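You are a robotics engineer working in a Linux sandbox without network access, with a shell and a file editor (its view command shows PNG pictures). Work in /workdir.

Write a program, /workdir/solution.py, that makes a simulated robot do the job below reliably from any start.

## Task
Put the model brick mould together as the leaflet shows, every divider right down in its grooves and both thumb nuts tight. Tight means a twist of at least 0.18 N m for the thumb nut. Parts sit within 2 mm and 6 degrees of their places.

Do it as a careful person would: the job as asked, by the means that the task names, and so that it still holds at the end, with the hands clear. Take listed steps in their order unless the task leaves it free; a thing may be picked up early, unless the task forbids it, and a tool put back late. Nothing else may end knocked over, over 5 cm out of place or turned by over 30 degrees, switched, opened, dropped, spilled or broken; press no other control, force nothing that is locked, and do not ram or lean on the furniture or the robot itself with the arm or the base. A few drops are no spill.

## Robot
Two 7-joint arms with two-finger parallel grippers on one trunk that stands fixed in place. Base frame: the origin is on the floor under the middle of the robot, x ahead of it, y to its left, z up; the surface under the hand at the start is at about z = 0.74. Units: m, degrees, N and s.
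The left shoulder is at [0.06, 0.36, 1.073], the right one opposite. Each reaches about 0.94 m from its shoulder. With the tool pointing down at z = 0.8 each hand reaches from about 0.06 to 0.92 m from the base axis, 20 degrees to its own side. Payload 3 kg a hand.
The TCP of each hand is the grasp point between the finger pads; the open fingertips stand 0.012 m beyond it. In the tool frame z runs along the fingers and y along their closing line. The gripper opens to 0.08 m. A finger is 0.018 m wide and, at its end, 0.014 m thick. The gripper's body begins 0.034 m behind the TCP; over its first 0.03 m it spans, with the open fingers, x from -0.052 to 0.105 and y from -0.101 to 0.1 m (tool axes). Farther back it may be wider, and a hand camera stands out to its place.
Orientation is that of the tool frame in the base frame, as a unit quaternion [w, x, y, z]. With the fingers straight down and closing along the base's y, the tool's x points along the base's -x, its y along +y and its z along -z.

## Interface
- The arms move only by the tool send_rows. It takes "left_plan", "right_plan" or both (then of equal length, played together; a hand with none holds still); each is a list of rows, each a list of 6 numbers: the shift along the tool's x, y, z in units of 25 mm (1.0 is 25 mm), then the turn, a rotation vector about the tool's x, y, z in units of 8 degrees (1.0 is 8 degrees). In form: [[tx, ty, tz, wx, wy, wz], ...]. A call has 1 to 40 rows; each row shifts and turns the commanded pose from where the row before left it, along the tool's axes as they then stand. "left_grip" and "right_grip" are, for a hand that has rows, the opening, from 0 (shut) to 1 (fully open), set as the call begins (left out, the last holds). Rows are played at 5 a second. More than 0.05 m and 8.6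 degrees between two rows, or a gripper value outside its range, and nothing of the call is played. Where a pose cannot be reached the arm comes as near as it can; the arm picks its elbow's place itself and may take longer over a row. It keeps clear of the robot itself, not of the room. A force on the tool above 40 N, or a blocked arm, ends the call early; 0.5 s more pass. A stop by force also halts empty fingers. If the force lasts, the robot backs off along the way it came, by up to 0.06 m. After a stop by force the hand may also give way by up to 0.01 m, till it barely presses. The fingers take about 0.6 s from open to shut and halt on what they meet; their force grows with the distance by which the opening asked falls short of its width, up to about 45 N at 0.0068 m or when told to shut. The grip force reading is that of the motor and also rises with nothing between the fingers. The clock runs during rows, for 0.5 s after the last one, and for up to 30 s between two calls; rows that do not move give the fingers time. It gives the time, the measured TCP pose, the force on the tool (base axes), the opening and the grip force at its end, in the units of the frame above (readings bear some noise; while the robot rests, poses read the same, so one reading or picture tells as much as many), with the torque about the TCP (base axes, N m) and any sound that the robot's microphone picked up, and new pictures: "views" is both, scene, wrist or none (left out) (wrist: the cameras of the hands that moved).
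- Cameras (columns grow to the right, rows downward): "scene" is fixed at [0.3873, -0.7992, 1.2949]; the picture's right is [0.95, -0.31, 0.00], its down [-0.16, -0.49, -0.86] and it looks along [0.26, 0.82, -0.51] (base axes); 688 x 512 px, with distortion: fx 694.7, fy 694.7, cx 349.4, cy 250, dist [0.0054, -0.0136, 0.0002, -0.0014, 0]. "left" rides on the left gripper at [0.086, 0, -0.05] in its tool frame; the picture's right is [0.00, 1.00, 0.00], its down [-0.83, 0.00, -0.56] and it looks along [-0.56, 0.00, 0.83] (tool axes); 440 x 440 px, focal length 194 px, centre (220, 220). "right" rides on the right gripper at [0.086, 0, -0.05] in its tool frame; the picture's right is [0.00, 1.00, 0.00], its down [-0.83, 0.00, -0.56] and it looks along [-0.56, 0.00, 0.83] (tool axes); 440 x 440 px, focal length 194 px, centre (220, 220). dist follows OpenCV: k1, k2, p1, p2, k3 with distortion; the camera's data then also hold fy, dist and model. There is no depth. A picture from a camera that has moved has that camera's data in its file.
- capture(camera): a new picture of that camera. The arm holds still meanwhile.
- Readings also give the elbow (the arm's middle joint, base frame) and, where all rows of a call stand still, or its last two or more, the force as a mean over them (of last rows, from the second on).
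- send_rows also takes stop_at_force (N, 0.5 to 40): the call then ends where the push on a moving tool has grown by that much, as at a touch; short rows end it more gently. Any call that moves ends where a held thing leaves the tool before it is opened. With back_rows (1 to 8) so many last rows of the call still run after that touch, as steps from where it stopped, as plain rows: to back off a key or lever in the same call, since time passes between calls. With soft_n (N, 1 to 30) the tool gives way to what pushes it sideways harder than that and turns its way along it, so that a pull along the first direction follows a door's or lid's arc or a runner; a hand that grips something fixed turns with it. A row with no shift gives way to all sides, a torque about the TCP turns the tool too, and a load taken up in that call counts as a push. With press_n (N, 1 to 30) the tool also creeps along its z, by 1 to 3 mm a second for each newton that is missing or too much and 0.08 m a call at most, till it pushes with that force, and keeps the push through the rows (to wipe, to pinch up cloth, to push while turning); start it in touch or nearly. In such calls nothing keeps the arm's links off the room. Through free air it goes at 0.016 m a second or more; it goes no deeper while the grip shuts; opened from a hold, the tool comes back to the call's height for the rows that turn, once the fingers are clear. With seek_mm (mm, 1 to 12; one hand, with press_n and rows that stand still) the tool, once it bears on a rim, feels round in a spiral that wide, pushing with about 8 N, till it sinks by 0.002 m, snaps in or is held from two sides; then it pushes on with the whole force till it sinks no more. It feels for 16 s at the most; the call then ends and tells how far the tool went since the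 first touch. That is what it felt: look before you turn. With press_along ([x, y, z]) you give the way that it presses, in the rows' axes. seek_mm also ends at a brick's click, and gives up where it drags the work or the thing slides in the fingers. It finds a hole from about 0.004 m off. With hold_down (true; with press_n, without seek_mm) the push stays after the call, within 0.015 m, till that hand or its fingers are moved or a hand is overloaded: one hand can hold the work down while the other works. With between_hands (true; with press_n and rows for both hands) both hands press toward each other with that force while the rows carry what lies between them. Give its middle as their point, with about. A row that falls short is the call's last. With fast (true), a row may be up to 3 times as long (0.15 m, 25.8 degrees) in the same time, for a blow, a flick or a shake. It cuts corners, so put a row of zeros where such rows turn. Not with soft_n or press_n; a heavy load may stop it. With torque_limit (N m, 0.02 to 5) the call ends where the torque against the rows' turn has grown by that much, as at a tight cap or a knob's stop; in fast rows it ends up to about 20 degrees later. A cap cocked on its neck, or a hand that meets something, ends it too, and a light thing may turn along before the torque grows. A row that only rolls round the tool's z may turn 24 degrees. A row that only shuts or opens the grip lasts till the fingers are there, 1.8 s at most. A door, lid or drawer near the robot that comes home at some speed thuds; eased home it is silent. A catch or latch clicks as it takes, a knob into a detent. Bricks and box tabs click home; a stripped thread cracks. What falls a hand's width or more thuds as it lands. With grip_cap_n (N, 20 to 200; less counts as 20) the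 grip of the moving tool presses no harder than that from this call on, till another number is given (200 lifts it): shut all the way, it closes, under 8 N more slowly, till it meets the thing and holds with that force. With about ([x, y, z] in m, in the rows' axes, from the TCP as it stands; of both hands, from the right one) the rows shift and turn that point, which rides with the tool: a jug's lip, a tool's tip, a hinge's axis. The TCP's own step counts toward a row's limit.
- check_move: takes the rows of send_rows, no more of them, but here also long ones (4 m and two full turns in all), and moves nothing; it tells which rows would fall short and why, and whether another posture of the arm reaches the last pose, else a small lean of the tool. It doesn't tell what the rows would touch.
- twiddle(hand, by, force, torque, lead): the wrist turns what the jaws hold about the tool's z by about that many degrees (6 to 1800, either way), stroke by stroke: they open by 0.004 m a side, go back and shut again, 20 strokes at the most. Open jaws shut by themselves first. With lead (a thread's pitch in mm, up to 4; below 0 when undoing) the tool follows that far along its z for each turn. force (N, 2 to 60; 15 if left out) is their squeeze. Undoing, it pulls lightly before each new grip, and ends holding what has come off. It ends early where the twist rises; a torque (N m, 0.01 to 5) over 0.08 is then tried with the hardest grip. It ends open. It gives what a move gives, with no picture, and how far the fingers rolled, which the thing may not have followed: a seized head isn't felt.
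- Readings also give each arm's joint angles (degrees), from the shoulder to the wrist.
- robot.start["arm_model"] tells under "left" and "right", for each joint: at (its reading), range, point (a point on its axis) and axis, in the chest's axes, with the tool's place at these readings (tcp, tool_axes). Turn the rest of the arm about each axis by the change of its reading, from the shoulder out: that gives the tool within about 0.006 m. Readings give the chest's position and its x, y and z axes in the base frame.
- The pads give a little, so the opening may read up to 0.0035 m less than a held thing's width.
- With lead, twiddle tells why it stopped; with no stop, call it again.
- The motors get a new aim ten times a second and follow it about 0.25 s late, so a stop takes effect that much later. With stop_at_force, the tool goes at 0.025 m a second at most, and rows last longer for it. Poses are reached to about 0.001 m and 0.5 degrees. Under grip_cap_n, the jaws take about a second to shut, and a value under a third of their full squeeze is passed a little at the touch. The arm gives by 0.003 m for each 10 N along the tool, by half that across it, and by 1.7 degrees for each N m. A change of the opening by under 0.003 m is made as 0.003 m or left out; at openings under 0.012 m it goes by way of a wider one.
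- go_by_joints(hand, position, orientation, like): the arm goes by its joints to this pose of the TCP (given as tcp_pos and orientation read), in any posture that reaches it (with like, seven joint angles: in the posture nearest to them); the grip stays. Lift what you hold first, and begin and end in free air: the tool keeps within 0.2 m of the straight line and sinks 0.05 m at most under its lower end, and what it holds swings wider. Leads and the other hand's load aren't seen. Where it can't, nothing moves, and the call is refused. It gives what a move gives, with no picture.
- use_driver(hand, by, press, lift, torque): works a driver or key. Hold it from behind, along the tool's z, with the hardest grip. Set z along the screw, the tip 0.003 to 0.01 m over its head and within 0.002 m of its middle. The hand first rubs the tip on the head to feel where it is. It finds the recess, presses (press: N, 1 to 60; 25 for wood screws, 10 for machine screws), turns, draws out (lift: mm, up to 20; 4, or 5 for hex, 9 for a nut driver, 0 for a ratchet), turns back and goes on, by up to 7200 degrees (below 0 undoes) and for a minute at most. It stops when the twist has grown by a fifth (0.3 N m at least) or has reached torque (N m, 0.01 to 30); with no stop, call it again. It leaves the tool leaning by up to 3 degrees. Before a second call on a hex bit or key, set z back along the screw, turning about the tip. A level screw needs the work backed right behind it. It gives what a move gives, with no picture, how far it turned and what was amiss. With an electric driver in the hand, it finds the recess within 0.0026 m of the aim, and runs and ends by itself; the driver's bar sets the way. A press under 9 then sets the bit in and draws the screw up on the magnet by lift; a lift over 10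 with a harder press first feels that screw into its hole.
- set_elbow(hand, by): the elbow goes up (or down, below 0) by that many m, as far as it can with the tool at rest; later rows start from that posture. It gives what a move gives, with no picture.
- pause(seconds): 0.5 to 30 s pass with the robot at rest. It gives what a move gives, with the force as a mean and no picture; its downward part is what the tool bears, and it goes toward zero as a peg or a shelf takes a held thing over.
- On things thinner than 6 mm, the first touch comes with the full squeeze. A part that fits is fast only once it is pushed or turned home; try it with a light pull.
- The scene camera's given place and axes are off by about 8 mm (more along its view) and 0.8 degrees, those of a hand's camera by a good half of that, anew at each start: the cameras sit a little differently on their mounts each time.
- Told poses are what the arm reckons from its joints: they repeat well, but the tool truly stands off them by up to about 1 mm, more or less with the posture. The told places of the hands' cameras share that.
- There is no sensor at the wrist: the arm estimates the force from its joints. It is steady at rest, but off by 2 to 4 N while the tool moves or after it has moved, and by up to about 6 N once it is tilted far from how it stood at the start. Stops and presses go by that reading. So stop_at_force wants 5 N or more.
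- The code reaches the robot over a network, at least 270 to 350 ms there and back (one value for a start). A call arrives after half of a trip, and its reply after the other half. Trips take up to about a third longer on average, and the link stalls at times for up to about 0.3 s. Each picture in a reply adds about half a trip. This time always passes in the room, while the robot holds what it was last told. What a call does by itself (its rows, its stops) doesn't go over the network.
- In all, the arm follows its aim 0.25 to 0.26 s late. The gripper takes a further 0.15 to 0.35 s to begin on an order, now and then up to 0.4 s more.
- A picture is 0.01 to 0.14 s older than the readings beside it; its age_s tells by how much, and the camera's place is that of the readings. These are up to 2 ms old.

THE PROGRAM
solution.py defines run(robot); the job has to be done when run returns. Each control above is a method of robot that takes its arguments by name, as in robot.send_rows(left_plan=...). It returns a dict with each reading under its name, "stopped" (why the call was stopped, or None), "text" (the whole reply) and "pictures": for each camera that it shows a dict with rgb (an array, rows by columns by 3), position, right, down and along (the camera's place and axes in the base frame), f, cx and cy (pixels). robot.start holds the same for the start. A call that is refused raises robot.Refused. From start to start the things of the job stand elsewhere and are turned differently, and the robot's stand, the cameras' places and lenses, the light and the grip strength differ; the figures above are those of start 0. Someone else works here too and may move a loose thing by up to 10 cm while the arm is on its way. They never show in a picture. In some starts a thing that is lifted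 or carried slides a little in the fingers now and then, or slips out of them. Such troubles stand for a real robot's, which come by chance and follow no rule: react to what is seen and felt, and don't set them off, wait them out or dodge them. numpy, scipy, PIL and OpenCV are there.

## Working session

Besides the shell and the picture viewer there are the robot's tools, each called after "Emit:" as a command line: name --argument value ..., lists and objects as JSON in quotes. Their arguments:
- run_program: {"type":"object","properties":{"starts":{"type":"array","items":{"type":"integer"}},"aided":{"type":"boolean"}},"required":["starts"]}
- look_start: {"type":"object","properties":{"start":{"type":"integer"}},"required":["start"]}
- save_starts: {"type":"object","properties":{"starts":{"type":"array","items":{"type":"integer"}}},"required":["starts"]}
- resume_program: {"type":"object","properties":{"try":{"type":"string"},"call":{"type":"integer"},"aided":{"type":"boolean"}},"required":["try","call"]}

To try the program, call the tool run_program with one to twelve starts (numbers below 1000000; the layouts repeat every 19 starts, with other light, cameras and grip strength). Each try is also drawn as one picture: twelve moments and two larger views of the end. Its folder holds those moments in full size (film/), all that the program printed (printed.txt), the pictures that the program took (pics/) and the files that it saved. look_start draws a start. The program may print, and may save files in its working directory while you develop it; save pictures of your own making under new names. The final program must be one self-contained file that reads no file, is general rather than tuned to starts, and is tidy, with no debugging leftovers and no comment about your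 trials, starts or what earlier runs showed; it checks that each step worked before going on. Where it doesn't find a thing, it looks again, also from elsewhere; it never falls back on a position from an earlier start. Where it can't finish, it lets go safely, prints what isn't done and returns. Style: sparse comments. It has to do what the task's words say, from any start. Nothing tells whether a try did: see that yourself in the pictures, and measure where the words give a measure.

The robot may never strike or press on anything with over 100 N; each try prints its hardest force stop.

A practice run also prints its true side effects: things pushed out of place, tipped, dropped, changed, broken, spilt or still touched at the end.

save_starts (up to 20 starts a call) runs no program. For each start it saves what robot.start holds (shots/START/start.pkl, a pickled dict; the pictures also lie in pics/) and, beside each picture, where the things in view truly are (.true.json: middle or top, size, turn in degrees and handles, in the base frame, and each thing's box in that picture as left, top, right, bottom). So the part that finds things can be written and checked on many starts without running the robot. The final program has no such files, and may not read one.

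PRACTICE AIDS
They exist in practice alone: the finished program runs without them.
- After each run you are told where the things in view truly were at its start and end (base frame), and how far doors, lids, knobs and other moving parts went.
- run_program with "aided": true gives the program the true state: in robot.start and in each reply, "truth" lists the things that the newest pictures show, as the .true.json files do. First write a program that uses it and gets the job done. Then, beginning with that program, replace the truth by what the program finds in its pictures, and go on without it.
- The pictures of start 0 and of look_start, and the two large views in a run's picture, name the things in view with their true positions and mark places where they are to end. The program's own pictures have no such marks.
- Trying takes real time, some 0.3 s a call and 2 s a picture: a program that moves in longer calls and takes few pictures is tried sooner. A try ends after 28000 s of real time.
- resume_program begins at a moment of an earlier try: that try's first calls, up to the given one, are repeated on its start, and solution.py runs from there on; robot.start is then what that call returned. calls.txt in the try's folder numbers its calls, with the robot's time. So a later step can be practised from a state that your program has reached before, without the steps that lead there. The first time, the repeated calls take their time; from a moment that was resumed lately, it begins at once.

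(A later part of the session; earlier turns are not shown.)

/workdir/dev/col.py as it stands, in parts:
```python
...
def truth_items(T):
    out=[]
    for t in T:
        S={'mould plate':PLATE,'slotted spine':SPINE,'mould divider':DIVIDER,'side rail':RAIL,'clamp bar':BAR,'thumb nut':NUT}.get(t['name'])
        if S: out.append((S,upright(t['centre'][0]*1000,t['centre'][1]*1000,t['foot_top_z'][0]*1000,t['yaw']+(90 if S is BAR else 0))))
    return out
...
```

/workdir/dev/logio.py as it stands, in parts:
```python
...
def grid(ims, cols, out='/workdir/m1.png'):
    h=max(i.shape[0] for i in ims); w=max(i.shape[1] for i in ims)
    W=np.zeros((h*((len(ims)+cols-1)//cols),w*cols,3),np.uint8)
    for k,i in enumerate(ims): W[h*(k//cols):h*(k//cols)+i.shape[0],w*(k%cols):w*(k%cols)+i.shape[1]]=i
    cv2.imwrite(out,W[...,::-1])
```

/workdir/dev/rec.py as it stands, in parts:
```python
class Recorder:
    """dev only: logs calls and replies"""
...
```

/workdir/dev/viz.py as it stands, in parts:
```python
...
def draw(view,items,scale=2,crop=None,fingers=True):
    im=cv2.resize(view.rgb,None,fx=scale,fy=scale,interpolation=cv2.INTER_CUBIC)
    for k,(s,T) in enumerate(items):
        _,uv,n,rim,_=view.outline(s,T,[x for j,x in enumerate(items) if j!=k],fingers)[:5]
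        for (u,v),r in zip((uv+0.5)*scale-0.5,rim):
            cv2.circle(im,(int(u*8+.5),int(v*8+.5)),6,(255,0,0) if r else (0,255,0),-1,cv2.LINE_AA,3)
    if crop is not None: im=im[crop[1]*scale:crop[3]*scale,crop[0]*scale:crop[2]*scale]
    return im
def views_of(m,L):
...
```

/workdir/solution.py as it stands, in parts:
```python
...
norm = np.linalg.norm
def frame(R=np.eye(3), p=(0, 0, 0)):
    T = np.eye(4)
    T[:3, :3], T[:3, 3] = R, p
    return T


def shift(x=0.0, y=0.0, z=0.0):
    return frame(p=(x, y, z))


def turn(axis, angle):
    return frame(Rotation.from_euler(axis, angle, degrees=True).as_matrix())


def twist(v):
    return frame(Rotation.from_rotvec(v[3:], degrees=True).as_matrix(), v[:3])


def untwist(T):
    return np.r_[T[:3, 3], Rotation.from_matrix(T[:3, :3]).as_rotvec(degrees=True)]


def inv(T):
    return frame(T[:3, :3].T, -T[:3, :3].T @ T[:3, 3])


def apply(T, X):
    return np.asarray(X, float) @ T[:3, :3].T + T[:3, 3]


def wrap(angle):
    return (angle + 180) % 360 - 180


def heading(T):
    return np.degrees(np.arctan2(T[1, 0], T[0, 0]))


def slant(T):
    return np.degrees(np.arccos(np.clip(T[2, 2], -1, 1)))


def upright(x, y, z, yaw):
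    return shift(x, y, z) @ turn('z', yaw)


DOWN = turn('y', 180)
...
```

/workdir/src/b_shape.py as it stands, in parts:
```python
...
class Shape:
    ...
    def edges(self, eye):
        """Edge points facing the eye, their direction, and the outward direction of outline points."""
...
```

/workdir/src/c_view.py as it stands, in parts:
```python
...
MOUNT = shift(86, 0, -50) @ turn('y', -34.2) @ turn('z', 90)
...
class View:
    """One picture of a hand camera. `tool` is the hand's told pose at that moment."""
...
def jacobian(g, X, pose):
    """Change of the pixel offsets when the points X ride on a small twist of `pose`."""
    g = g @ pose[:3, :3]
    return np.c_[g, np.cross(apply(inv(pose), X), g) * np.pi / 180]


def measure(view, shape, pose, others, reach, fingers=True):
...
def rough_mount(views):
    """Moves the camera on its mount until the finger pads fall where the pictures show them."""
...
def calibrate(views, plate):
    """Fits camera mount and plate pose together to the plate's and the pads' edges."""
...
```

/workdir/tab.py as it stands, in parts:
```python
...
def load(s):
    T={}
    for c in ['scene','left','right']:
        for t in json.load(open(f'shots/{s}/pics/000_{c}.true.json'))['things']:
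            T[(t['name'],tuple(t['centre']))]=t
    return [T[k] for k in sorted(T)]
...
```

```bash
cd /workdir; cat src/c_view.py; cat dev/rec.py dev/logio.py dev/viz.py dev/e3.py dev/col.py
```

```text
# ---------------------------------------------------------------- pictures

MOUNT = shift(86, 0, -50) @ turn('y', -34.2) @ turn('z', 90)


def hand_boxes(gap):
    g = gap / 2
    return np.array([[[-60, -105, -120], [36, 105, -33]]] + [
        np.sort(np.array([[-x, s * (g + y0), z0], [x, s * (g + y1), z1]]), 0) for s in (-1, 1)
        for x, y0, y1, z0, z1 in ((10, 0, 16.5, -9, 13), (11, 4, 24, -20, -6), (12, 6, 28, -40, -17))])


class View:
    """One picture of a hand camera. `tool` is the hand's told pose at that moment."""

    def __init__(self, arm, picture, gap):
        self.arm, self.gap, self.rgb = arm, gap, picture['rgb']
        axes = np.array([picture[k] for k in ('right', 'down', 'along')]).T
        told = frame(Rotation.from_matrix(axes).as_matrix(), np.array(picture['position']) * 1000)
        self.tool = shift(z=-arm.bias) @ told @ inv(MOUNT)
        self.f, self.centre = picture['f'], np.array([picture['cx'], picture['cy']]) - 0.5
        self.smooth = cv2.GaussianBlur(self.rgb.astype(np.float32), (0, 0), 0.6)
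        self.size = np.array(self.rgb.shape[1::-1])
        self.drift = np.eye(4)

    @property
    def hand(self):
        return self.tool @ self.drift

    @property
    def camera(self):
        return self.hand @ self.arm.mount

    def project(self, X):
        q = apply(inv(self.camera), X)
        return q[..., :2] / np.maximum(q[..., 2:], 1.0) * self.f + self.centre

    def rays(self, uv):
        uv = np.asarray(uv, float)
        return np.concatenate([(uv - self.centre) / self.f, np.ones(uv.shape[:-1] + (1,))], -1) @ self.camera[:3, :3].T

    def ground(self, uv, z):
        eye, d = self.camera[:3, 3], self.rays(uv)
        return eye + d * (z - eye[2]) / np.minimum(d[..., 2:], -1e-3)

    def sees(self, X, others=(), border=4, fingers=True):
        eye, uv = self.camera[:3, 3], self.project(X)
        ok = ((uv > border) & (uv < self.size - 1 - border)).all(1) & (apply(inv(self.camera), X)[:, 2] > 15)
        hand = hand_boxes(self.gap)[:None if fingers else 1]
        for boxes, pose in [(hand, self.hand)] + [(s.boxes, T) for s, T in others]:
            back = inv(pose)
            ok[ok] = ~hidden(apply(back, eye), apply(back, X[ok]), boxes)
        return ok

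    def outline(self, shape, pose, others=(), fingers=True):
        """Visible edge points: place in the shape, pixel, outward normal, and whether on the outline."""
        eye = self.camera[:3, 3]
        points, along, out, rim = shape.edges(apply(inv(pose), eye))
        ok = self.sees(apply(pose, points + 0.25 * out), [(shape, pose), *others], fingers=fingers)
        points, along, out, rim = points[ok], along[ok], out[ok], rim[ok]
        uv = self.project(apply(pose, points))
        t = self.project(apply(pose, points + 0.1 * along)) - uv
        length = norm(t, axis=1) * 10 * shape.pitch
        n = np.c_[-t[:, 1], t[:, 0]] / (norm(t, axis=1, keepdims=True) + 1e-9)
        n *= np.where(((self.project(apply(pose, points + 0.1 * out)) - uv) * n).sum(1) < 0, -1, 1)[:, None]
        ok = length > 0.4
        return points[ok], uv[ok], n[ok], rim[ok], np.minimum(length[ok], 3.0) / 3.0

    def profiles(self, image, uv, n, offsets):
        t = np.c_[-n[:, 1], n[:, 0]]
        total = 0
        for s in (-1.0, 0.0, 1.0):
            at = (uv + s * t)[:, None] + offsets[None, :, None] * n[:, None]
            total = total + cv2.remap(image, at.astype(np.float32), None, cv2.INTER_CUBIC, borderMode=cv2.BORDER_REPLICATE)
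        return total.reshape(len(uv), len(offsets), -1) / 3

    def snap_to_edges(self, uv, n, reach):
        """Offset along n to the most likely edge, and that edge's contrast."""
        offsets = np.arange(-reach - 1.5, reach + 1.51, 0.5)
        p = self.profiles(self.smooth, uv, n, offsets)
        slope, offsets = norm(p[:, 2:] - p[:, :-2], axis=2), offsets[1:-1]
        mid = slope[:, 1:-1]
        peak = (mid >= slope[:, :-2]) & (mid > slope[:, 2:])
        merit = peak * np.minimum(mid, 20 + 0.25 * mid) * np.exp(-(offsets[1:-1] / reach) ** 2)
        k, rows = merit.argmax(1) + 1, np.arange(len(uv))
        a, b, c = slope[rows, k - 1], slope[rows, k], slope[rows, k + 1]
        fine = 0.25 * (a - c) / np.minimum(a - 2 * b + c, -1e-6)
        return offsets[k] + np.clip(fine, -0.25, 0.25), b * (merit.max(1) > 0)

    def pull(self, X, n):
        """Pixels along n for each mm that X moves."""
        q = apply(inv(self.camera), X)
        g = np.c_[n, -(n * q[:, :2]).sum(1) / q[:, 2]] * self.f / q[:, 2:]
        return g @ self.camera[:3, :3].T


def jacobian(g, X, pose):
    """Change of the pixel offsets when the points X ride on a small twist of `pose`."""
    g = g @ pose[:3, :3]
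    return np.c_[g, np.cross(apply(inv(pose), X), g) * np.pi / 180]


def measure(view, shape, pose, others, reach, fingers=True):
    points, uv, n, rim, share = view.outline(shape, pose, others, fingers)
    if not len(points):
        return np.zeros((0, 3)), np.zeros((0, 3)), np.zeros(0), np.zeros(0), np.zeros(0)
    offset, contrast = view.snap_to_edges(uv, n, reach)
    weight = share * np.clip((contrast - 4) / 12, 0, 1) / (1 + (offset / (0.3 * reach)) ** 2) ** 2
    X = apply(pose, points)
    return X, view.pull(X, n), offset, weight, share


def pad_edges(view):
    """Edges of the black finger pads: place in the base frame, pixel, outward normal."""
    g, rows = view.gap / 2, []
    for s in (-1, 1):
        rows += [(9.3, s * (g + 9.4), z, 0, s, 0) for z in np.arange(-2, 9.5, 1.5)]
        rows += [(9.3, s * (g + y), 11.0, 0, 0, 1) for y in range(2, 8)]
        rows += [(-8.8, s * (g + y), -3.7, 0, 0, -1) for y in range(2, 7)]
    points, out = np.hsplit(np.array(rows), 2)
    pixel = lambda X: view.project(apply(view.hand, X))
    uv = pixel(points)
    t = pixel(points + 0.1 * np.cross(out, [1, 0, 0])) - uv
    n = np.c_[-t[:, 1], t[:, 0]] / norm(t, axis=1, keepdims=True)
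    return apply(view.hand, points), uv, n * np.sign(((pixel(points + 0.1 * out) - uv) * n).sum(1))[:, None]


def lookup(image, uv):
    flat = uv.reshape(-1, uv.shape[-2], 2).astype(np.float32)
    return cv2.remap(image, flat, None, cv2.INTER_LINEAR, borderMode=cv2.BORDER_REPLICATE).reshape(uv.shape[:-1])


def rough_mount(views):
    """Moves the camera on its mount until the finger pads fall where the pictures show them."""
    arm = views[0].arm
    for span, step, side in ((14, 1.0, 2.0), (1.5, 0.25, 1.2)):
        moves = np.array(list(itertools.product(np.arange(-span, span + 0.01, step), repeat=3)))
        score = 0
        for view in views:
            X, _, n = pad_edges(view)
            uv = view.project(X[None] - (moves @ view.hand[:3, :3].T)[:, None])
            light = np.log(view.smooth.mean(2) + 20)
            score += np.clip(lookup(light, uv + side * n) - lookup(light, uv - side * n), -0.5, 1.2).mean(1)
        arm.mount = shift(*moves[score.argmax()]) @ arm.mount


def calibrate(views, plate):
    """Fits camera mount and plate pose together to the plate's and the pads' edges."""
    arm, start = views[0].arm, plate
    sigma = np.r_[50, 50, 2, 0.03, 0.03, 20, [6] * 3, [0.6] * 3, ([0.3] * 3 + [0.02] * 3) * len(views)]
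    for reach in (8, 8, 6, 6, 4, 4, 3, 3, 2, 2, 2, 2):
        state = np.concatenate([untwist(inv(start) @ plate), untwist(inv(MOUNT) @ arm.mount)]
                               + [untwist(v.drift) for v in views])
        H, b = np.diag(sigma ** -2.0), -state / sigma ** 2
        for i, view in enumerate(views):
            X, g, offset, weight, _ = measure(view, PLATE, plate, (), reach)
            J = np.zeros((len(X), len(b)))
            J[:, :6], J[:, 6:12] = jacobian(g, X, plate), -jacobian(g, X, view.camera)
            J[:, 12 + 6 * i:18 + 6 * i] = -jacobian(g, X, view.hand)
            weight = weight * (2 / reach) ** 2
            H, b = H + J.T @ (J * weight[:, None]), b + J.T @ (weight * offset)
            X, uv, n = pad_edges(view)
            offset, contrast = view.snap_to_edges(uv, n, 3)
            weight = np.clip((contrast - 8) / 12, 0, 1) / (1 + offset ** 2) ** 2
            J = -jacobian(view.pull(X, n), X, view.camera)
            H[6:12, 6:12] += J.T @ (J * weight[:, None])
            b[6:12] += J.T @ (weight * offset)
        d = np.linalg.solve(H, b)
        plate, arm.mount = plate @ twist(d[:6]), arm.mount @ twist(d[6:12])
        for i, view in enumerate(views):
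            view.drift = view.drift @ twist(d[12 + 6 * i:18 + 6 * i])
    return plate

class Recorder:
    """dev only: logs calls and replies"""
    def __init__(self, robot):
        self._r = robot; self.log = []; self.Refused = robot.Refused
        self.start = robot.start
        self._add('start', {}, robot.start)
    def _add(self, name, k, r):
        d = {a: b for a, b in r.items() if a != 'pictures'}
        d['pictures'] = {c: {**p, 'rgb': cv2.imencode('.png', p['rgb'])[1]} for c, p in (r.get('pictures') or {}).items()}
        import pickle
        with open('log.pkl', 'ab') as f: pickle.dump((name, k, d), f)
    def __getattr__(self, name):
        def f(**k):
            r = getattr(self._r, name)(**k); self._add(name, k, r); return r
        return f
import pickle, cv2, glob, numpy as np
np.set_printoptions(precision=2, suppress=True, linewidth=200)
def rundir(n):
    return n if isinstance(n,str) and '/' in n else glob.glob('/workdir/runs/%03d_*' % int(n))[0]
def load(n):
    out = []
    with open(rundir(n) + '/log.pkl', 'rb') as f:
        while True:
            try: e = pickle.load(f)
            except EOFError: break
            for p in e[2]['pictures'].values(): p['rgb'] = cv2.imdecode(p['rgb'], 1)
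            out.append(e)
    return out
def grid(ims, cols, out='/workdir/m1.png'):
    h=max(i.shape[0] for i in ims); w=max(i.shape[1] for i in ims)
    W=np.zeros((h*((len(ims)+cols-1)//cols),w*cols,3),np.uint8)
    for k,i in enumerate(ims): W[h*(k//cols):h*(k//cols)+i.shape[0],w*(k%cols):w*(k%cols)+i.shape[1]]=i
    cv2.imwrite(out,W[...,::-1])
import sys; sys.path[:0]=['/workdir/dev','/workdir/src']
from logio import *
import types
def lib(files=('a_geo','b_shape','c_view')):
    src=''.join(open(f'/workdir/src/{f}.py').read() for f in files)
    m=types.ModuleType('lib'); exec(compile(src,'lib','exec'),m.__dict__); return m
def draw(view,items,scale=2,crop=None,fingers=True):
    im=cv2.resize(view.rgb,None,fx=scale,fy=scale,interpolation=cv2.INTER_CUBIC)
    for k,(s,T) in enumerate(items):
        _,uv,n,rim,_=view.outline(s,T,[x for j,x in enumerate(items) if j!=k],fingers)[:5]
        for (u,v),r in zip((uv+0.5)*scale-0.5,rim):
            cv2.circle(im,(int(u*8+.5),int(v*8+.5)),6,(255,0,0) if r else (0,255,0),-1,cv2.LINE_AA,3)
    if crop is not None: im=im[crop[1]*scale:crop[3]*scale,crop[0]*scale:crop[2]*scale]
    return im
def views_of(m,L):
    arms={h:types.SimpleNamespace(mount=m.MOUNT.copy(),name=h,bias=0.0) for h in('left','right')}
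    V=[]
    for n,k,r in L:
        if 'left_finger_gap' in r: last=r
        for h,p in r['pictures'].items():
            if h in arms: V.append(m.View(arms[h],p,last[h+'_finger_gap']*1000))
    return arms,V
np.set_printoptions(precision=2, suppress=True, linewidth=200)
MOUNT = frame(np.array([[0,1,0],[-.827,0,-.5622],[-.5622,0,.827]]).T,(86,0,-50))
class Arm:
    def __init__(s,robot,name):
        s.r,s.name=robot,name; s.read(robot.start); s.aim=s.pose.copy()
        s.sh=np.array([60,360 if name=='left' else -360,1073.])
    def read(s,r):
        q=r[s.name+'_orientation']; s.pose=frame(Rotation.from_quat([*q[1:],q[0]]).as_matrix(),np.array(r[s.name+'_tcp_pos'])*1000); s.last=r
    def slack(s,T):
        z=T[:3,2]; d=T[:3,3]-207*z-s.sh; a=d@z
        return 719.4-np.hypot(a,norm(d-a*z)-88)
    def go(s,T,step=40,grip=None,quiet=False,**k):
        A=s.aim; y0=heading(A@DOWN); y1=heading(T@DOWN)
        ra=untwist(turn('z',-y0)@A@DOWN)[3:]; rb=untwist(turn('z',-y1)@T@DOWN)[3:]
        n=int(max(1,np.ceil(norm(T[:3,3]-A[:3,3])/step),np.ceil((abs(y1-y0)+norm(rb-ra))/8)))
        P=[upright(*(A[:3,3]+(T[:3,3]-A[:3,3])*t),y0+(y1-y0)*t)@twist(np.r_[0,0,0,ra+(rb-ra)*t])@DOWN for t in np.linspace(0,1,n+1)]
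        rows=[(untwist(inv(a)@b)/[25,25,25,8,8,8]).tolist() for a,b in zip(P,P[1:])]
        if grip is not None: k[s.name+'_grip']=grip/80
        for i in range(0,n,40):
            r=s.r.send_rows(**{s.name+'_plan':rows[i:i+40]},**k); s.read(r)
        s.aim=T.copy()
        e=np.r_[s.pose[:3,3]-T[:3,3],untwist(s.pose@inv(T))[3:]]
        if not quiet: print(s.name,T[:3,3],'slack %.0f'%s.slack(T),'err',e,r['stopped'],np.array(r[s.name+'_joint angles']))
        if r['stopped'] or norm(e[:3])>3: s.aim=s.pose.copy()
        return e
    def snap(s): return s.r.capture(camera=s.name)
def viewpose(target,yaw,dist,pitch=0,roll=0):
    return upright(*target,yaw)@DOWN@turn('y',pitch)@turn('x',roll)@frame(MOUNT[:3,:3])@shift(z=-dist)@inv(MOUNT)
def run(robot):
    robot=Recorder(robot)
    L,R=Arm(robot,'left'),Arm(robot,'right')
    T=robot.start['truth']
    g=lambda n:[t for t in T if t['name']==n]
    P=np.array(g('mould plate')[0]['centre'])*1000; P[2]=756; py=g('mould plate')[0]['yaw']+90
    home={L:upright(480,400,980,0)@DOWN,R:upright(480,-400,980,0)@DOWN}
    L.go(home[L]);R.go(home[R])
    for a,sg in ((R,1),(L,-1)):
        for off,yaw,dist,pitch,gap in [((-20,0),0,190,0,80),((-20,-40),-45,190,-10,40),((0,-50),-80,170,-10,0),((0,-40),30,150,-25,80),((0,-30),90,170,0,20),((0,-40),90,170,-25,80),((-20,-50),90,210,15,0),((-10,-40),140,170,0,80),((0,-30),45,250,0,50)]:
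            V=viewpose(P+[off[0],off[1]*sg,0],py*0.3+yaw*sg,dist,pitch)
            while a.slack(V)<12:
                d=V[:3,3]-a.sh; d[2]=0; V[:3,3]-=d/norm(d)*5
            a.go(V,grip=gap); r=a.snap()
        print([t for t in r['truth'] if 'leaf' in t['name']])
        a.go(home[a],grip=80)
from viz import *
sys.path.insert(0,'/workdir'); import tab,time
m=lib(); globals().update({k:v for k,v in m.__dict__.items() if not k.startswith('__')})
def truth_items(T):
    out=[]
    for t in T:
        S={'mould plate':PLATE,'slotted spine':SPINE,'mould divider':DIVIDER,'side rail':RAIL,'clamp bar':BAR,'thumb nut':NUT}.get(t['name'])
        if S: out.append((S,upright(t['centre'][0]*1000,t['centre'][1]*1000,t['foot_top_z'][0]*1000,t['yaw']+(90 if S is BAR else 0))))
    return out
if __name__=='__main__':
  ims=[]
  for s in (4,0,2,11,13,17):
    L=load(f'runs/005_start{s}'); arms,V=views_of(m,L); V=V[2:]; items=truth_items(L[0][2]['truth'])
    for h in arms:
        vs=[v for v in V if v.arm.name==h and v.gap>3]; t=time.time()
        rough_mount(vs[:1]); a=untwist(inv(MOUNT)@arms[h].mount); P=calibrate(vs,items[0][1]); b=untwist(inv(MOUNT)@arms[h].mount)
        P4=calibrate([vs[i] for i in (0,1,3,5)],P)
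        print(s,h,a[:3],b,P[:3,3],'4 views:',untwist(inv(P)@P4)[[0,1,2,5]],untwist(inv(MOUNT)@arms[h].mount)-b,'%.1f'%(time.time()-t))
        if s in (0,11,17):
            v=vs[0]; f=v.smooth+6; u=np.log(f[...,0]/f[...,1]); w=np.log(f[...,2]/f[...,1]); u-=np.median(u[:120]); w-=np.median(w[:120])
            ims+=[v.rgb,np.clip(np.dstack([128+u*200,128+(u+w)*400,128+w*100]),0,255).astype(np.uint8)]
  grid(ims,4)
```

View /workdir/start0/pics/000_scene.png

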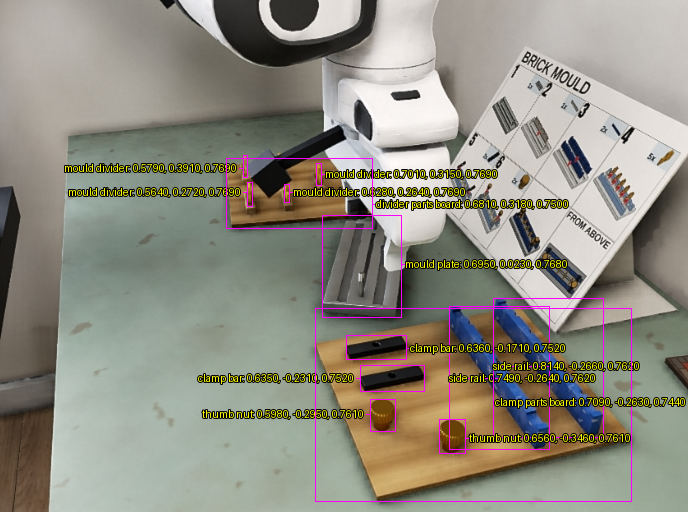

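```bash
cd /workdir; cat solution.py | head -5; cat tab.py; python3 -c "
import json
for t in json.load(open('shots/0/pics/000_scene.true.json')) if __import__('os').path.exists('shots/0/pics/000_scene.true.json') else []: print(t)
"; ls shots/0 shots/0/pics
```

```text
"""Assembles the model brick mould. Lengths in mm, angles in degrees, poses as 4x4 matrices."""
import itertools

import cv2
import numpy as np
import json,pickle,numpy as np,sys
def load(s):
    T={}
    for c in ['scene','left','right']:
        for t in json.load(open(f'shots/{s}/pics/000_{c}.true.json'))['things']:
            T[(t['name'],tuple(t['centre']))]=t
    return [T[k] for k in sorted(T)]
if __name__=='__main__':
  for s in range(19):
    T=load(s)
    g=lambda n:[t for t in T if t['name']==n]
    o=f'{s}: '
    for n in ['mould plate','clamp parts board','divider parts board']:
        for t in g(n): o+=f"{n[:5]} {t['centre'][:2]} {t['yaw']} z{t['foot_top_z'][0]}| "
    print(o,len(T))
    o='     '
    for n,b in [('side rail','clamp parts board'),('clamp bar','clamp parts board'),('thumb nut','clamp parts board'),('mould divider','divider parts board'),('slotted spine','divider parts board')]:
        if not g(b): o+=str([t['centre'] for t in g(n)]); continue
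        B=g(b)[0];a=np.radians(B['yaw']);R=np.array([[np.cos(a),np.sin(a)],[-np.sin(a),np.cos(a)]])
        o+=n[-4:]+':'
        for t in g(n):
            p=R@(np.array(t['centre'][:2])-B['centre'][:2])*1000
            o+=f"({p[0]:.0f},{p[1]:.0f}" + (f",y{t['yaw']-B['yaw']:.0f},t{t['tilt']}" if t['yaw']!=B['yaw'] or t['tilt'] else '')+')'
    print(o)
time_s
things
shots/0:
pics
start.pkl

shots/0/pics:
000_left.json
000_left.png
000_left.true.json
000_right.json
000_right.png
000_right.true.json
000_scene.json
000_scene.png
000_scene.true.json
```

```bash
cd /workdir; export OMP_NUM_THREADS=1 OPENBLAS_NUM_THREADS=1; python3 - <<'E'
import pickle,cv2,numpy as np
for s in range(19):
    d=pickle.load(open(f'shots/{s}/start.pkl','rb'))
    o=f'{s}: '
    for h in ('left','right'):
        g=d['pictures'][h]['rgb'].astype(np.float32).mean(2)
        a=cv2.GaussianBlur(g,(0,0),0.5); b=cv2.GaussianBlur(g,(0,0),2.0)
        ga=np.hypot(*np.gradient(a)); gb=np.hypot(*np.gradient(b))
        k=gb>np.percentile(gb,99.5)
        o+=f"{h} sharp {ga[k].mean()/gb[k].mean():.2f} noise {np.median(abs(g-cv2.medianBlur(g,3))):.2f} mean {g.mean():.0f} f {d['pictures'][h]['f']:.1f}| "
    print(o)
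print(d.keys()); print({k:v for k,v in d['pictures']['left'].items() if k!='rgb'})
E
python3 tab.py | head -40; python3 -c "
import tab
for t in tab.load(0): print(t)" | cut -c1-400 | awk 'NR%2==1'
```

```text
0: left sharp 1.80 noise 0.33 mean 150 f 193.5| right sharp 2.16 noise 0.67 mean 161 f 193.5| 
1: left sharp 1.94 noise 0.33 mean 125 f 193.5| right sharp 1.91 noise 0.33 mean 147 f 193.5| 
2: left sharp 1.92 noise 0.67 mean 125 f 193.5| right sharp 1.76 noise 0.33 mean 151 f 193.5| 
3: left sharp 1.99 noise 0.33 mean 145 f 193.5| right sharp 2.08 noise 0.33 mean 153 f 193.5| 
4: left sharp 1.68 noise 0.33 mean 114 f 193.5| right sharp 2.14 noise 0.33 mean 116 f 193.5| 
5: left sharp 1.84 noise 0.67 mean 135 f 193.5| right sharp 1.97 noise 0.33 mean 150 f 193.5| 
6: left sharp 2.05 noise 0.33 mean 120 f 193.5| right sharp 1.90 noise 0.33 mean 123 f 193.5| 
7: left sharp 2.37 noise 1.00 mean 107 f 193.5| right sharp 1.97 noise 1.00 mean 133 f 193.5| 
8: left sharp 2.20 noise 0.33 mean 132 f 193.5| right sharp 1.92 noise 0.33 mean 138 f 193.5| 
9: left sharp 1.81 noise 0.67 mean 131 f 193.5| right sharp 1.96 noise 0.33 mean 127 f 193.5| 
10: left sharp 1.94 noise 0.33 mean 132 f 193.5| right sharp 1.93 noise 0.67 mean 141 f 193.5| 
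11: left sharp 2.01 noise 0.33 mean 119 f 193.5| right sharp 1.70 noise 0.33 mean 114 f 193.5| 
12: left sharp 1.75 noise 1.00 mean 132 f 193.5| right sharp 2.20 noise 1.00 mean 129 f 193.5| 
13: left sharp 1.84 noise 0.33 mean 120 f 193.5| right sharp 2.10 noise 0.33 mean 126 f 193.5| 
14: left sharp 1.83 noise 1.00 mean 130 f 193.5| right sharp 1.92 noise 0.33 mean 141 f 193.5| 
15: left sharp 1.94 noise 0.33 mean 142 f 193.5| right sharp 1.97 noise 0.67 mean 127 f 193.5| 
16: left sharp 1.93 noise 0.67 mean 125 f 193.5| right sharp 1.77 noise 0.33 mean 124 f 193.5| 
17: left sharp 1.69 noise 0.67 mean 120 f 193.5| right sharp 1.94 noise 0.33 mean 137 f 193.5| 
18: left sharp 2.27 noise 0.67 mean 133 f 193.5| right sharp 1.89 noise 0.33 mean 139 f 193.5| 
dict_keys(['stopped', 'text', 'time', 'left_tcp_pos', 'left_orientation', 'left_ft_force', 'left_torque', 'left_finger_gap', 'left_grip_force', 'left_joint angles', 'left_elbow', 'right_tcp_pos', 'right_orientation', 'right_ft_force', 'right_torque', 'right_finger_gap', 'right_grip_force', 'right_joint angles', 'right_elbow', 'chest position', 'chest axes', 'pictures', 'arm_model'])
{'position': array([0.4157, 0.3185, 1.0996]), 'right': array([-7.e-04,  1.e+00,  5.e-04]), 'down': array([8.269e-01, 4.000e-04, 5.623e-01]), 'along': array([ 5.623e-01,  8.000e-04, -8.269e-01]), 'f': 193.5, 'cx': 220.0, 'cy': 220.0, 'age_s': 0.047}
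0: mould [0.695, 0.023] -115.0 z0.74| clamp [0.709, -0.263] -92.0 z0.74| divid [0.681, 0.318] -98.0 z0.74|  15
     rail:(-0,40)(-1,105) bar:(-29,-75)(-89,-76) nut:(36,-110)(85,-50)ider:(62,-109)(-58,-111)(61,-45)(-59,-46)(0,20)pine:(-0,95)
1: mould [0.722, -0.024] -97.0 z0.74| clamp [0.763, -0.317] -91.0 z0.74| divid [0.736, 0.265] -94.0 z0.74|  15
     rail:(0,40)(0,105) bar:(-30,-75)(-90,-75) nut:(35,-109)(85,-50)ider:(61,-110)(-59,-110)(60,-45)(-60,-45)(-0,20)pine:(-1,94)
2: mould [0.661, 0.005] -78.0 z0.74| clamp [0.708, -0.278] -89.0 z0.74| divid [0.68, 0.293] -89.0 z0.74|  15
     rail:(-0,40)(-157,113,y-4,t3) bar:(-90,-74)(-30,-74) nut:(35,-110)(85,-49)ider:(-60,-110)(60,-110)(-60,-45)(60,-45)(0,20)pine:(1,95)
3: mould [0.66, 0.075] -110.0 z0.74| clamp [0.715, -0.236] -91.0 z0.74| divid [0.695, 0.358] -89.0 z0.74|  15
     rail:(0,40)(0,105) bar:(-30,-75)(-90,-75) nut:(35,-109)(85,-50)ider:(-60,-110)(60,-110)(-60,-45)(60,-45)(0,20)pine:(-0,95)
4: mould [0.679, 0.065] -90.0 z0.74| clamp [0.709, -0.21] -86.0 z0.74| divid [0.685, 0.335] -92.0 z0.74|  15
     rail:(1,40)(1,104) bar:(-90,-75)(-30,-75) nut:(34,-111)(85,-51)ider:(60,-110)(-60,-109)(60,-45)(-59,-44)(0,20)pine:(1,95)
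5: mould [0.67, -0.028] -100.0 z0.74| clamp [0.71, -0.32] -90.0 z0.74| divid [0.714, 0.262] -88.0 z0.74|  15
     rail:(0,40)(0,105) bar:(-30,-75)(-90,-75) nut:(35,-110)(85,-50)ider:(-61,-110)(59,-111)(-60,-45)(60,-46)(1,19)pine:(1,94)
6: mould [0.67, 0.072] -70.0 z0.74| clamp [0.71, -0.22] -90.0 z0.74| divid [0.7, 0.346] -89.0 z0.74|  15
     rail:(0,40)(0,105) bar:(-30,-75)(-90,-75) nut:(35,-110)(85,-50)ider:(-61,-110)(59,-110)(-61,-45)(59,-45)(-1,20)pine:(1,95)
7: mould [0.666, -0.028] -77.0 z0.74| clamp [0.715, -0.335] -91.0 z0.74| divid [0.678, 0.263] -93.0 z0.74|  15
     rail:(0,40)(0,105) bar:(-30,-75)(-90,-75) nut:(35,-109)(85,-50)ider:(61,-109)(-59,-109)(60,-44)(-60,-45)(-0,20)pine:(0,95)
8: mould [0.715, 0.051] -97.0 z0.74| clamp [0.76, -0.22] -90.0 z0.74| divid [0.729, 0.344] -90.0 z0.74|  15
     rail:(0,40)(18,115,y-5,t0) bar:(-30,-75)(-90,-75) nut:(35,-110)(85,-50)ider:(-60,-111)(60,-110)(-60,-46)(60,-45)(0,20)pine:(0,95)
9: mould [0.689, 0.1] -100.0 z0.74| clamp [0.714, -0.169] -90.0 z0.74| divid [0.699, 0.395] -92.0 z0.74|  15
     rail:(0,40)(1,105) bar:(-31,-75)(-91,-74) nut:(34,-110)(84,-51)ider:(60,-110)(-60,-110)(60,-45)(-60,-45)(-1,20)pine:(-0,95)
10: mould [0.678, 0.101] -101.0 z0.74| clamp [0.708, -0.178] -85.0 z0.74| divid [0.692, 0.393] -98.0 z0.74|  15
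     rail:(0,39)(1,104) bar:(-90,-74)(-31,-76) nut:(35,-110)(85,-52)ider:(60,-111)(-60,-110)(60,-45)(-60,-46)(-1,19)pine:(-0,95)
11: mould [0.726, 0.104] -92.0 z0.74| clamp [0.763, -0.178] -91.0 z0.74| divid [0.751, 0.401] -93.0 z0.74|  15
     rail:(0,40)(0,105) bar:(-31,-75)(-91,-75) nut:(35,-110)(85,-51)ider:(60,-109)(-60,-109)(60,-45)(-60,-44)(-0,20)pine:(0,95)
12: mould [0.669, 0.084] -92.0 z0.74| clamp [0.707, -0.202] -86.0 z0.74| divid [0.708, 0.354] -88.0 z0.74|  15
     rail:(-0,40)(-1,105) bar:(-89,-75)(-29,-75) nut:(35,-110)(85,-50)ider:(-61,-110)(59,-110)(-61,-45)(59,-45)(-0,20)pine:(0,95)
13: mould [0.726, 0.126] -93.0 z0.74| clamp [0.76, -0.181] -88.0 z0.74|  14
     rail:(0,40)(1,105) bar:(-90,-75)(-30,-75) nut:(35,-110)(85,-50)[[0.626, 0.359, 0.769], [0.64, 0.478, 0.769], [0.691, 0.351, 0.769], [0.705, 0.47, 0.769], [0.762, 0.403, 0.769]][[0.837, 0.394, 0.764]]
14: mould [0.656, 0.068] -113.0 z0.74| clamp [0.71, -0.22] -90.0 z0.74| divid [0.692, 0.361] -93.0 z0.74|  15
     rail:(0,40)(0,105) bar:(-30,-75)(-90,-75) nut:(35,-110)(85,-50)ider:(59,-111)(-61,-110)(59,-46)(-61,-45)(-0,20)pine:(0,94)
15: mould [0.663, 0.055] -78.0 z0.74| clamp [0.712, -0.222] -91.0 z0.74| divid [0.715, 0.365] -91.0 z0.74|  15
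     rail:(0,40)(1,105) bar:(-30,-75)(-90,-75) nut:(35,-110)(85,-51)ider:(60,-110)(-60,-110)(60,-45)(-60,-45)(-0,20)pine:(0,95)
16: mould [0.674, 0.108] -75.0 z0.74| clamp [0.71, -0.17] -90.0 z0.74| divid [0.707, 0.403] -95.0 z0.74|  15
     rail:(0,40)(0,105) bar:(-30,-75)(-90,-75) nut:(35,-110)(85,-50)ider:(59,-110)(-61,-110)(59,-45)(-60,-44)(-1,20)pine:(-0,95)
17: mould [0.691, -0.029] -122.0 z0.74| clamp [0.715, -0.32] -89.0 z0.74| divid [0.698, 0.249] -87.0 z0.74|  16
     rail:(1,40)(1,105) bar:(-90,-74)(-30,-74) nut:(35,-110)(85,-49)ider:(-61,-109)(59,-110)(-60,-44)(60,-45)(0,20)pine:(1,95)
18: mould [0.672, 0.149] -93.0 z0.74| clamp [0.71, -0.12] -90.0 z0.74| divid [0.68, 0.444] -90.0 z0.74|  15
     rail:(0,40)(0,105) bar:(-30,-75)(-90,-75) nut:(35,-110)(85,-50)ider:(59,-111)(-61,-110)(60,-46)(-60,-45)(0,20)pine:(1,95)
{'name': 'clamp bar', 'centre': [0.635, -0.231, 0.752], 'size': [0.018, 0.074, 0.009], 'yaw': -92.0, 'tilt': 0, 'foot_top_z': [0.748, 0.757], 'box': [254, 169, 272, 212]}
{'name': 'clamp parts board', 'centre': [0.709, -0.263, 0.744], 'size': [0.25, 0.29, 0.008], 'yaw': -92.0, 'tilt': 0, 'foot_top_z': [0.74, 0.748], 'box': [165, 143, 331, 277]}
{'name': 'mould divider', 'centre': [0.564, 0.272, 0.769], 'size': [0.045, 0.004, 0.039], 'yaw': -98.0, 'tilt': 0, 'foot_top_z': [0.75, 0.789]}
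{'name': 'mould divider', 'centre': [0.628, 0.264, 0.769], 'size': [0.045, 0.004, 0.039], 'yaw': -98.0, 'tilt': 0, 'foot_top_z': [0.75, 0.789]}
{'name': 'mould divider', 'centre': [0.701, 0.315, 0.769], 'size': [0.045, 0.004, 0.039], 'yaw': -98.0, 'tilt': 0, 'foot_top_z': [0.75, 0.789]}
{'name': 'side rail', 'centre': [0.749, -0.264, 0.762], 'size': [0.226, 0.012, 0.029], 'yaw': -92.0, 'tilt': 0, 'foot_top_z': [0.748, 0.777], 'box': [180, 238, 299, 256]}
{'name': 'slotted spine', 'centre': [0.775, 0.305, 0.764], 'size': [0.169, 0.004, 0.029], 'yaw': -98.0, 'tilt': 0, 'foot_top_z': [0.75, 0.779]}
{'name': 'thumb nut', 'centre': [0.656, -0.346, 0.761], 'size': [0.026, 0.026, 0.027], 'yaw': -92.0, 'tilt': 0, 'foot_top_z': [0.748, 0.775], 'box': [185, 197, 201, 216]}
```

```bash
cd /workdir; cat > src/d_arm.py <<'E'


# ---------------------------------------------------------------- arms

ROW = np.array([25, 25, 25, 8, 8, 8.0])


class Arm:
    """Rows count from the pose last commanded, so the arm keeps that pose as `aim`."""

    def __init__(self, robot, name):
        self.robot, self.name = robot, name
        self.side = 1 if name == 'left' else -1
        self.shoulder = np.array([60.0, 360 * self.side, 1073])
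        self.mount, self.bias = MOUNT, 0.0
        self.read(robot.start)
        self.aim = self.pose

    def read(self, reply):
        w, *xyz = reply[self.name + '_orientation']
        place = np.array(reply[self.name + '_tcp_pos']) * 1000 - [0, 0, self.bias]
        self.pose = frame(Rotation.from_quat([*xyz, w]).as_matrix(), place)
        self.gap = reply[self.name + '_finger_gap'] * 1000
        self.force = np.array(reply[self.name + '_ft_force'])
        self.reply = reply
        return reply

    def middle_yaw(self, T):
        d = T[:3, 3] - self.shoulder
        return np.degrees(np.arctan2(d[1], d[0])) - 45 * self.side

    def posture(self, T):
        """Place, yaw within the wrist's range, and lean about the yawed x and y."""
        up = T @ DOWN
        axis = np.cross([0, 0, 1], up[:3, 2])
        lean = axis / max(norm(axis), 1e-9) * slant(up)
        middle = self.middle_yaw(T)
        yaw = middle + wrap(heading(twist(np.r_[0, 0, 0, -lean]) @ up) - middle)
        return np.r_[T[:3, 3], yaw, apply(turn('z', -yaw), lean)[:2]]

    def slack(self, T):
        """How many mm of reach are left at this pose; negative beyond the wrist's range, too."""
        d = T[:3, 3] - 207 * T[:3, 2] - self.shoulder
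        a = d @ T[:3, 2]
        wrist = 155 - abs(self.posture(T)[3] - self.middle_yaw(T))
        return min(719.4 - np.hypot(a, norm(d - a * T[:3, 2]) - 88), 2 * wrist)

    def route(self, start, goal, step):
        a, b = self.posture(start), self.posture(goal)
        n = int(max(1, np.ceil(norm((b - a)[:3]) / step), np.ceil((abs(b - a)[3] + norm((b - a)[4:])) / 8)))
        return [upright(*q[:4]) @ twist(np.r_[0, 0, 0, q[4:], 0]) @ DOWN for q in np.linspace(a, b, n + 1)[1:]]

    def play(self, poses, grip=None, **options):
        """Sends the hand through these poses. True if nothing stopped it."""
        if grip is not None:
            options[self.name + '_grip'] = float(np.clip(grip / 80, 0, 1))
        for i in range(0, len(poses), 40):
            part = poses[i:i + 40]
            rows = [(untwist(inv(a) @ b) / ROW).tolist() for a, b in zip([self.aim] + part, part)]
            reply = self.read(self.robot.send_rows(**{self.name + '_plan': rows}, **options))
            self.aim = part[-1]
            if reply['stopped'] or 'press_n' in options or norm((self.pose - self.aim)[:3, 3]) > 8:
                self.aim = self.pose
            if reply['stopped']:
                return False
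        return True

    def go(self, *goals, step=40, **options):
        poses = [self.aim]
        for goal in goals:
            poses += self.route(poses[-1], goal, step)
        return self.play(poses[1:] + poses[-1:], **options)

    def grip(self, opening):
        self.play([self.aim] * 3, grip=opening)

    def look(self, free=True):
        view = View(self, self.robot.capture(camera=self.name)['pictures'][self.name], self.gap)
        if free:
            self.aim = view.tool
        return view


def viewpoint(target, yaw, distance, pitch=0.0, roll=0.0):
    """The hand pose whose camera looks at the target from that distance."""
    camera = upright(*target, yaw) @ DOWN @ turn('y', pitch) @ turn('x', roll) @ frame(MOUNT[:3, :3])
    return camera @ shift(z=-distance) @ inv(MOUNT)
E
cat >> src/c_view.py <<'E'


def fit(views, shape, pose, others, sigma, reaches=(6, 4, 3, 2, 2), held=False):
    """Fits a pose, in the hand's frame if held, to the edges. Also gives the share of them found."""
    start, sigma = pose, np.array(sigma, float)
    for reach in reaches:
        H, b = np.diag(sigma ** -2), -untwist(inv(start) @ pose) / sigma ** 2
        found, wanted = 0, 1e-6
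        for view in views:
            place = view.hand @ pose if held else pose
            X, g, offset, weight, share = measure(view, shape, place, others, reach)
            found, wanted = found + share[weight > 0.15 * share].sum(), wanted + share.sum()
            J, weight = jacobian(g, X, place), weight * (2 / reach) ** 2
            H, b = H + J.T @ (J * weight[:, None]), b + J.T @ (weight * offset)
        pose = pose @ twist(np.linalg.solve(H, b))
    return pose, found / wanted
E
cat > dev/e4.py <<'E'
np.set_printoptions(precision=2, suppress=True, linewidth=200)
def tpose(t): return upright(t['centre'][0]*1000,t['centre'][1]*1000,t['foot_top_z'][0]*1000,t['yaw']+(90 if 'bar' in t['name'] else 0))
def run(robot):
    robot=Recorder(robot)
    L,R=Arm(robot,'left'),Arm(robot,'right')
    T=robot.start['truth']
    g=lambda n:sorted([tpose(t) for t in T if t['name']==n],key=lambda P:P[0,3])
    P=g('mould plate')[0]
    home={L:upright(480,400,980,0)@DOWN,R:upright(480,-400,980,0)@DOWN}
    L.go(home[L]);R.go(home[R])
    def see(a,p,yaw,dist,pitch,gap=80):
        V=viewpoint(p,yaw,dist,pitch)
        while a.slack(V)<12:
            d=V[:3,3]-a.shoulder; d[2]=0; V[:3,3]-=d/norm(d)*5
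        low=min(apply(V,[[105,100,-34],[105,-100,-34],[0,0,12],[-52,0,-34]])[:,2])
        if low<803: V[2,3]+=803-low
        if not a.go(V,grip=gap): print('stop',a.reply['stopped'])
        return a.look()
    a=L if g('mould plate')[0][1,3]<0 else R
    sg=-a.side
    vs=[see(a,P[:3,3]+[off[0],off[1]*sg,16],yaw*sg,dist,pitch,gap) for off,yaw,dist,pitch,gap in [((-20,0),0,190,0,80),((-20,-40),-45,190,-10,40),((0,-40),30,150,-25,80),((0,-40),90,170,-25,80)]]
    if a is L:
        D=g('mould divider')[0][:3,3]+[0,0,20]; S=g('slotted spine')[0][:3,3]+[0,0,20]
        for p,yaw,d,pi in [(D,0,70,20),(D,0,70,0),(D,-45,70,10),(D,-90,70,0),(D,0,90,-30),(S,0,90,0),(S,0,90,20),(S+[0,-50,0],-30,70,0),(S+[0,-70,0],-90,70,0),(S,0,120,-30)]: see(a,p,yaw,d,pi)
    else:
        N=g('thumb nut')[0][:3,3]+[0,0,14]; B=g('clamp bar')[0][:3,3]+[0,0,5]; A=g('side rail')[0][:3,3]+[0,0,15]
        for p,yaw,d,pi in [(N,0,70,25),(N,0,70,0),(N,0,70,-30),(B,0,70,0),(B,90,70,0),(B,90,70,-30),(A,0,90,10),(A+[0,90,0],0,70,10),(A+[0,90,0],0,70,-30),(A+[0,90,0],90,70,-10),(A+[0,60,0],140,70,-10)]: see(a,p,yaw,d,pi)
    a.go(home[a])
E
cat > dev/mk.sh <<'E'
#!/bin/bash
# mk.sh extra-files: builds solution.py from src plus dev extras
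cd /workdir; cat src/*.py "$@" > solution.py; python3 -m py_compile solution.py
E
chmod +x dev/mk.sh; dev/mk.sh dev/rec.py dev/e4.py
```

```text
(no output)
```

Emit:
run_program --starts '[7,12]' --aided true

```text
start 7: the program ran to its end; ended at 57 s after 31 calls; force stops 0; side effects: none; picture: runs/006_start7/film.png
truly, at the start (base frame, m): mould plate middle [0.666, -0.028, 0.768], turned -77.0 degrees; slotted spine middle [0.773, 0.258, 0.764], turned -93.0 degrees; mould divider middle [0.572, 0.328, 0.769], turned -93.0 degrees; mould divider middle [0.566, 0.208, 0.769], turned -93.0 degrees; mould divider middle [0.636, 0.325, 0.769], turned -93.0 degrees; mould divider middle [0.631, 0.205, 0.769], turned -93.0 degrees; mould divider middle [0.698, 0.262, 0.769], turned -93.0 degrees; side rail middle [0.755, -0.336, 0.762], turned -91.0 degrees; clamp bar middle [0.642, -0.244, 0.752], turned -91.0 degrees; side rail middle [0.82, -0.337, 0.762], turned -91.0 degrees; clamp bar middle [0.641, -0.304, 0.752], turned -91.0 degrees; thumb nut middle [0.605, -0.368, 0.761], turned -91.0 degrees; thumb nut middle [0.664, -0.419, 0.761], turned -91.0 degrees; clamp parts board middle [0.715, -0.335, 0.744], turned -91.0 degrees; divider parts board middle [0.678, 0.263, 0.75], turned -93.0 degrees
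truly, at the end (base frame, m): mould plate middle [0.666, -0.028, 0.768], turned -77.0 degrees; slotted spine middle [0.773, 0.258, 0.764], turned -93.0 degrees; mould divider middle [0.572, 0.328, 0.769], turned -93.0 degrees; mould divider middle [0.566, 0.208, 0.769], turned -93.0 degrees; mould divider middle [0.636, 0.325, 0.769], turned -93.0 degrees; mould divider middle [0.631, 0.205, 0.769], turned -93.0 degrees; mould divider middle [0.698, 0.262, 0.769], turned -93.0 degrees; side rail middle [0.755, -0.336, 0.762], turned -91.0 degrees; clamp bar middle [0.642, -0.244, 0.752], turned -91.0 degrees; side rail middle [0.82, -0.337, 0.762], turned -91.0 degrees; clamp bar middle [0.641, -0.304, 0.752], turned -91.0 degrees; thumb nut middle [0.605, -0.368, 0.761], turned -91.0 degrees; thumb nut middle [0.664, -0.419, 0.761], turned -91.0 degrees; divider parts board middle [0.678, 0.263, 0.75], turned -93.0 degrees; clamp parts board middle [0.715, -0.335, 0.744], turned -91.0 degrees

start 12: the program ran to its end; ended at 60 s after 33 calls; force stops 0; side effects: none; picture: runs/006_start12/film.png
truly, at the start (base frame, m): mould plate middle [0.669, 0.084, 0.768], turned -92.0 degrees; slotted spine middle [0.803, 0.357, 0.764], turned -88.0 degrees; mould divider middle [0.596, 0.411, 0.769], turned -88.0 degrees; mould divider middle [0.6, 0.291, 0.769], turned -88.0 degrees; mould divider middle [0.661, 0.413, 0.769], turned -88.0 degrees; mould divider middle [0.665, 0.293, 0.769], turned -88.0 degrees; mould divider middle [0.728, 0.355, 0.769], turned -88.0 degrees; side rail middle [0.747, -0.199, 0.762], turned -86.0 degrees; clamp bar middle [0.626, -0.118, 0.752], turned -86.0 degrees; side rail middle [0.812, -0.194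, 0.762], turned -86.0 degrees; clamp bar middle [0.63, -0.178, 0.752], turned -86.0 degrees; thumb nut middle [0.6, -0.245, 0.761], turned -86.0 degrees; thumb nut middle [0.663, -0.29, 0.761], turned -86.0 degrees; clamp parts board middle [0.707, -0.202, 0.744], turned -86.0 degrees; divider parts board middle [0.708, 0.354, 0.75], turned -88.0 degrees
truly, at the end (base frame, m): mould plate middle [0.669, 0.084, 0.768], turned -92.0 degrees; slotted spine middle [0.803, 0.357, 0.764], turned -88.0 degrees; mould divider middle [0.596, 0.411, 0.769], turned -88.0 degrees; mould divider middle [0.6, 0.291, 0.769], turned -88.0 degrees; mould divider middle [0.661, 0.413, 0.769], turned -88.0 degrees; mould divider middle [0.665, 0.293, 0.769], turned -88.0 degrees; mould divider middle [0.728, 0.355, 0.769], turned -88.0 degrees; side rail middle [0.747, -0.199, 0.762], turned -86.0 degrees; clamp bar middle [0.626, -0.118, 0.752], turned -86.0 degrees; side rail middle [0.812, -0.194, 0.762], turned -86.0 degrees; clamp bar middle [0.63, -0.178, 0.752], turned -86.0 degrees; thumb nut middle [0.6, -0.245, 0.761], turned -86.0 degrees; thumb nut middle [0.663, -0.29, 0.761], turned -86.0 degrees; divider parts board middle [0.708, 0.354, 0.75], turned -88.0 degrees; clamp parts board middle [0.707, -0.202, 0.744], turned -86.0 degrees
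```

```bash
cd /workdir; export OMP_NUM_THREADS=1 OPENBLAS_NUM_THREADS=1; sed -i "s/def lib(files=.*/def lib(files=None):\n    import os; files=files or sorted(f[:-3] for f in os.listdir('\/workdir\/src') if f.endswith('.py'))/" dev/viz.py
cat > dev/s1.py <<'E'
from col import *
for s,h in ((7,'left'),(12,'right')):
    L=load(f'runs/006_start{s}'); arms,V=views_of(m,L); V=V[2:]; items=truth_items(L[0][2]['truth'])
    rough_mount(V[:1]); P=calibrate(V[:4],items[0][1]); print(P[:3,3],heading(P))
    arms[h].bias=P[2,3]-740
    for v in V: v.tool=shift(z=-arms[h].bias)@v.tool
    V=V[4:]
    for k,(S,T) in enumerate(items):
        if S is PLATE: continue
        F,q=fit(V,S,T,items[:k]+items[k+1:],[5,5,0.3,.1,.1,3]); print(S.bounds[1],untwist(inv(T)@F),'%.2f'%q); items[k]=(S,F)
    grid([draw(v,items,2,(70,70,370,370)) for v in V[:6]],3,f'm{1+(s==12)}.png')
    pickle.dump((arms[h].mount,arms[h].bias,[T for S,T in items]),open(f'dev/s{s}.pkl','wb'))
E
cd dev; python3 - <<'E'
import os; os.chdir('/workdir'); import sys; sys.path.insert(0,'dev'); exec(open('dev/s1.py').read())
E
```

```text
[664.9  -28.97 739.68] -77.24426968285051
[84.5  2.  29. ] [ 0.54 -0.46 -0.02 -0.03  0.02  0.15] 0.40
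[22.5  2.  39. ] [-0.61 -0.12 -0.06  0.    0.    0.38] 0.21
[22.5  2.  39. ] [ 0.52 -1.24  0.15  0.02 -0.01  0.47] 0.43
[22.5  2.  39. ] [-0.04 -0.36 -0.07  0.01  0.01  0.31] 0.43
[22.5  2.  39. ] [ 0.6  -0.55  0.31 -0.    0.01 -0.51] 0.37
[22.5  2.  39. ] [ 0.61 -0.43  0.13  0.    0.01  0.13] 0.36
[113.   6.  29.] [-0.18 -0.62 -0.04  0.   -0.01 -0.2 ] 0.76
[37.  9.  9.] [-0.45  4.98 -0.14 -0.    0.    0.54] 0.89
[113.   6.  29.] [-1.75 -0.56 -0.03  0.   -0.01 -0.1 ] 0.90
[37.  9.  9.] [-0.    2.73 -0.07 -0.    0.   -0.1 ] 0.69
[13.   12.98 27.  ] [0. 0. 0. 0. 0. 0.] 0.00
[13.   12.98 27.  ] [0. 0. 0. 0. 0. 0.] 0.00
[668.61  84.57 739.46] -92.12569493891598
[84.5  2.  29. ] [ 0.19  0.24 -0.01 -0.   -0.   -0.19] 0.62
[22.5  2.  39. ] [ 1.09  0.48 -0.01  0.    0.    0.19] 0.73
[22.5  2.  39. ] [-0.13 -0.27 -0.01 -0.   -0.   -0.17] 0.68
[22.5  2.  39. ] [ 0.78  0.39 -0.01 -0.    0.   -0.02] 0.70
[22.5  2.  39. ] [-0.35 -0.23 -0.01 -0.    0.   -0.03] 0.71
[22.5  2.  39. ] [-0.43  0.04 -0.   -0.   -0.   -0.31] 0.64
[113.   6.  29.] [ 0.15 -0.76 -1.16 -0.05 -0.   -0.13] 0.49
[37.  9.  9.] [-0.76  0.33 -0.63  0.    0.02 -0.18] 0.41
[113.   6.  29.] [ 0.07 -1.37 -1.11 -0.02 -0.09 -0.35] 0.68
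[37.  9.  9.] [-0.41  0.3  -0.58  0.    0.05 -0.05] 0.40
[13.   12.98 27.  ] [ 0.16 -0.63  0.07 -0.    0.01 -0.  ] 0.42
[13.   12.98 27.  ] [ 0.1  -1.24  0.24 -0.02  0.01 -0.  ] 0.58
```

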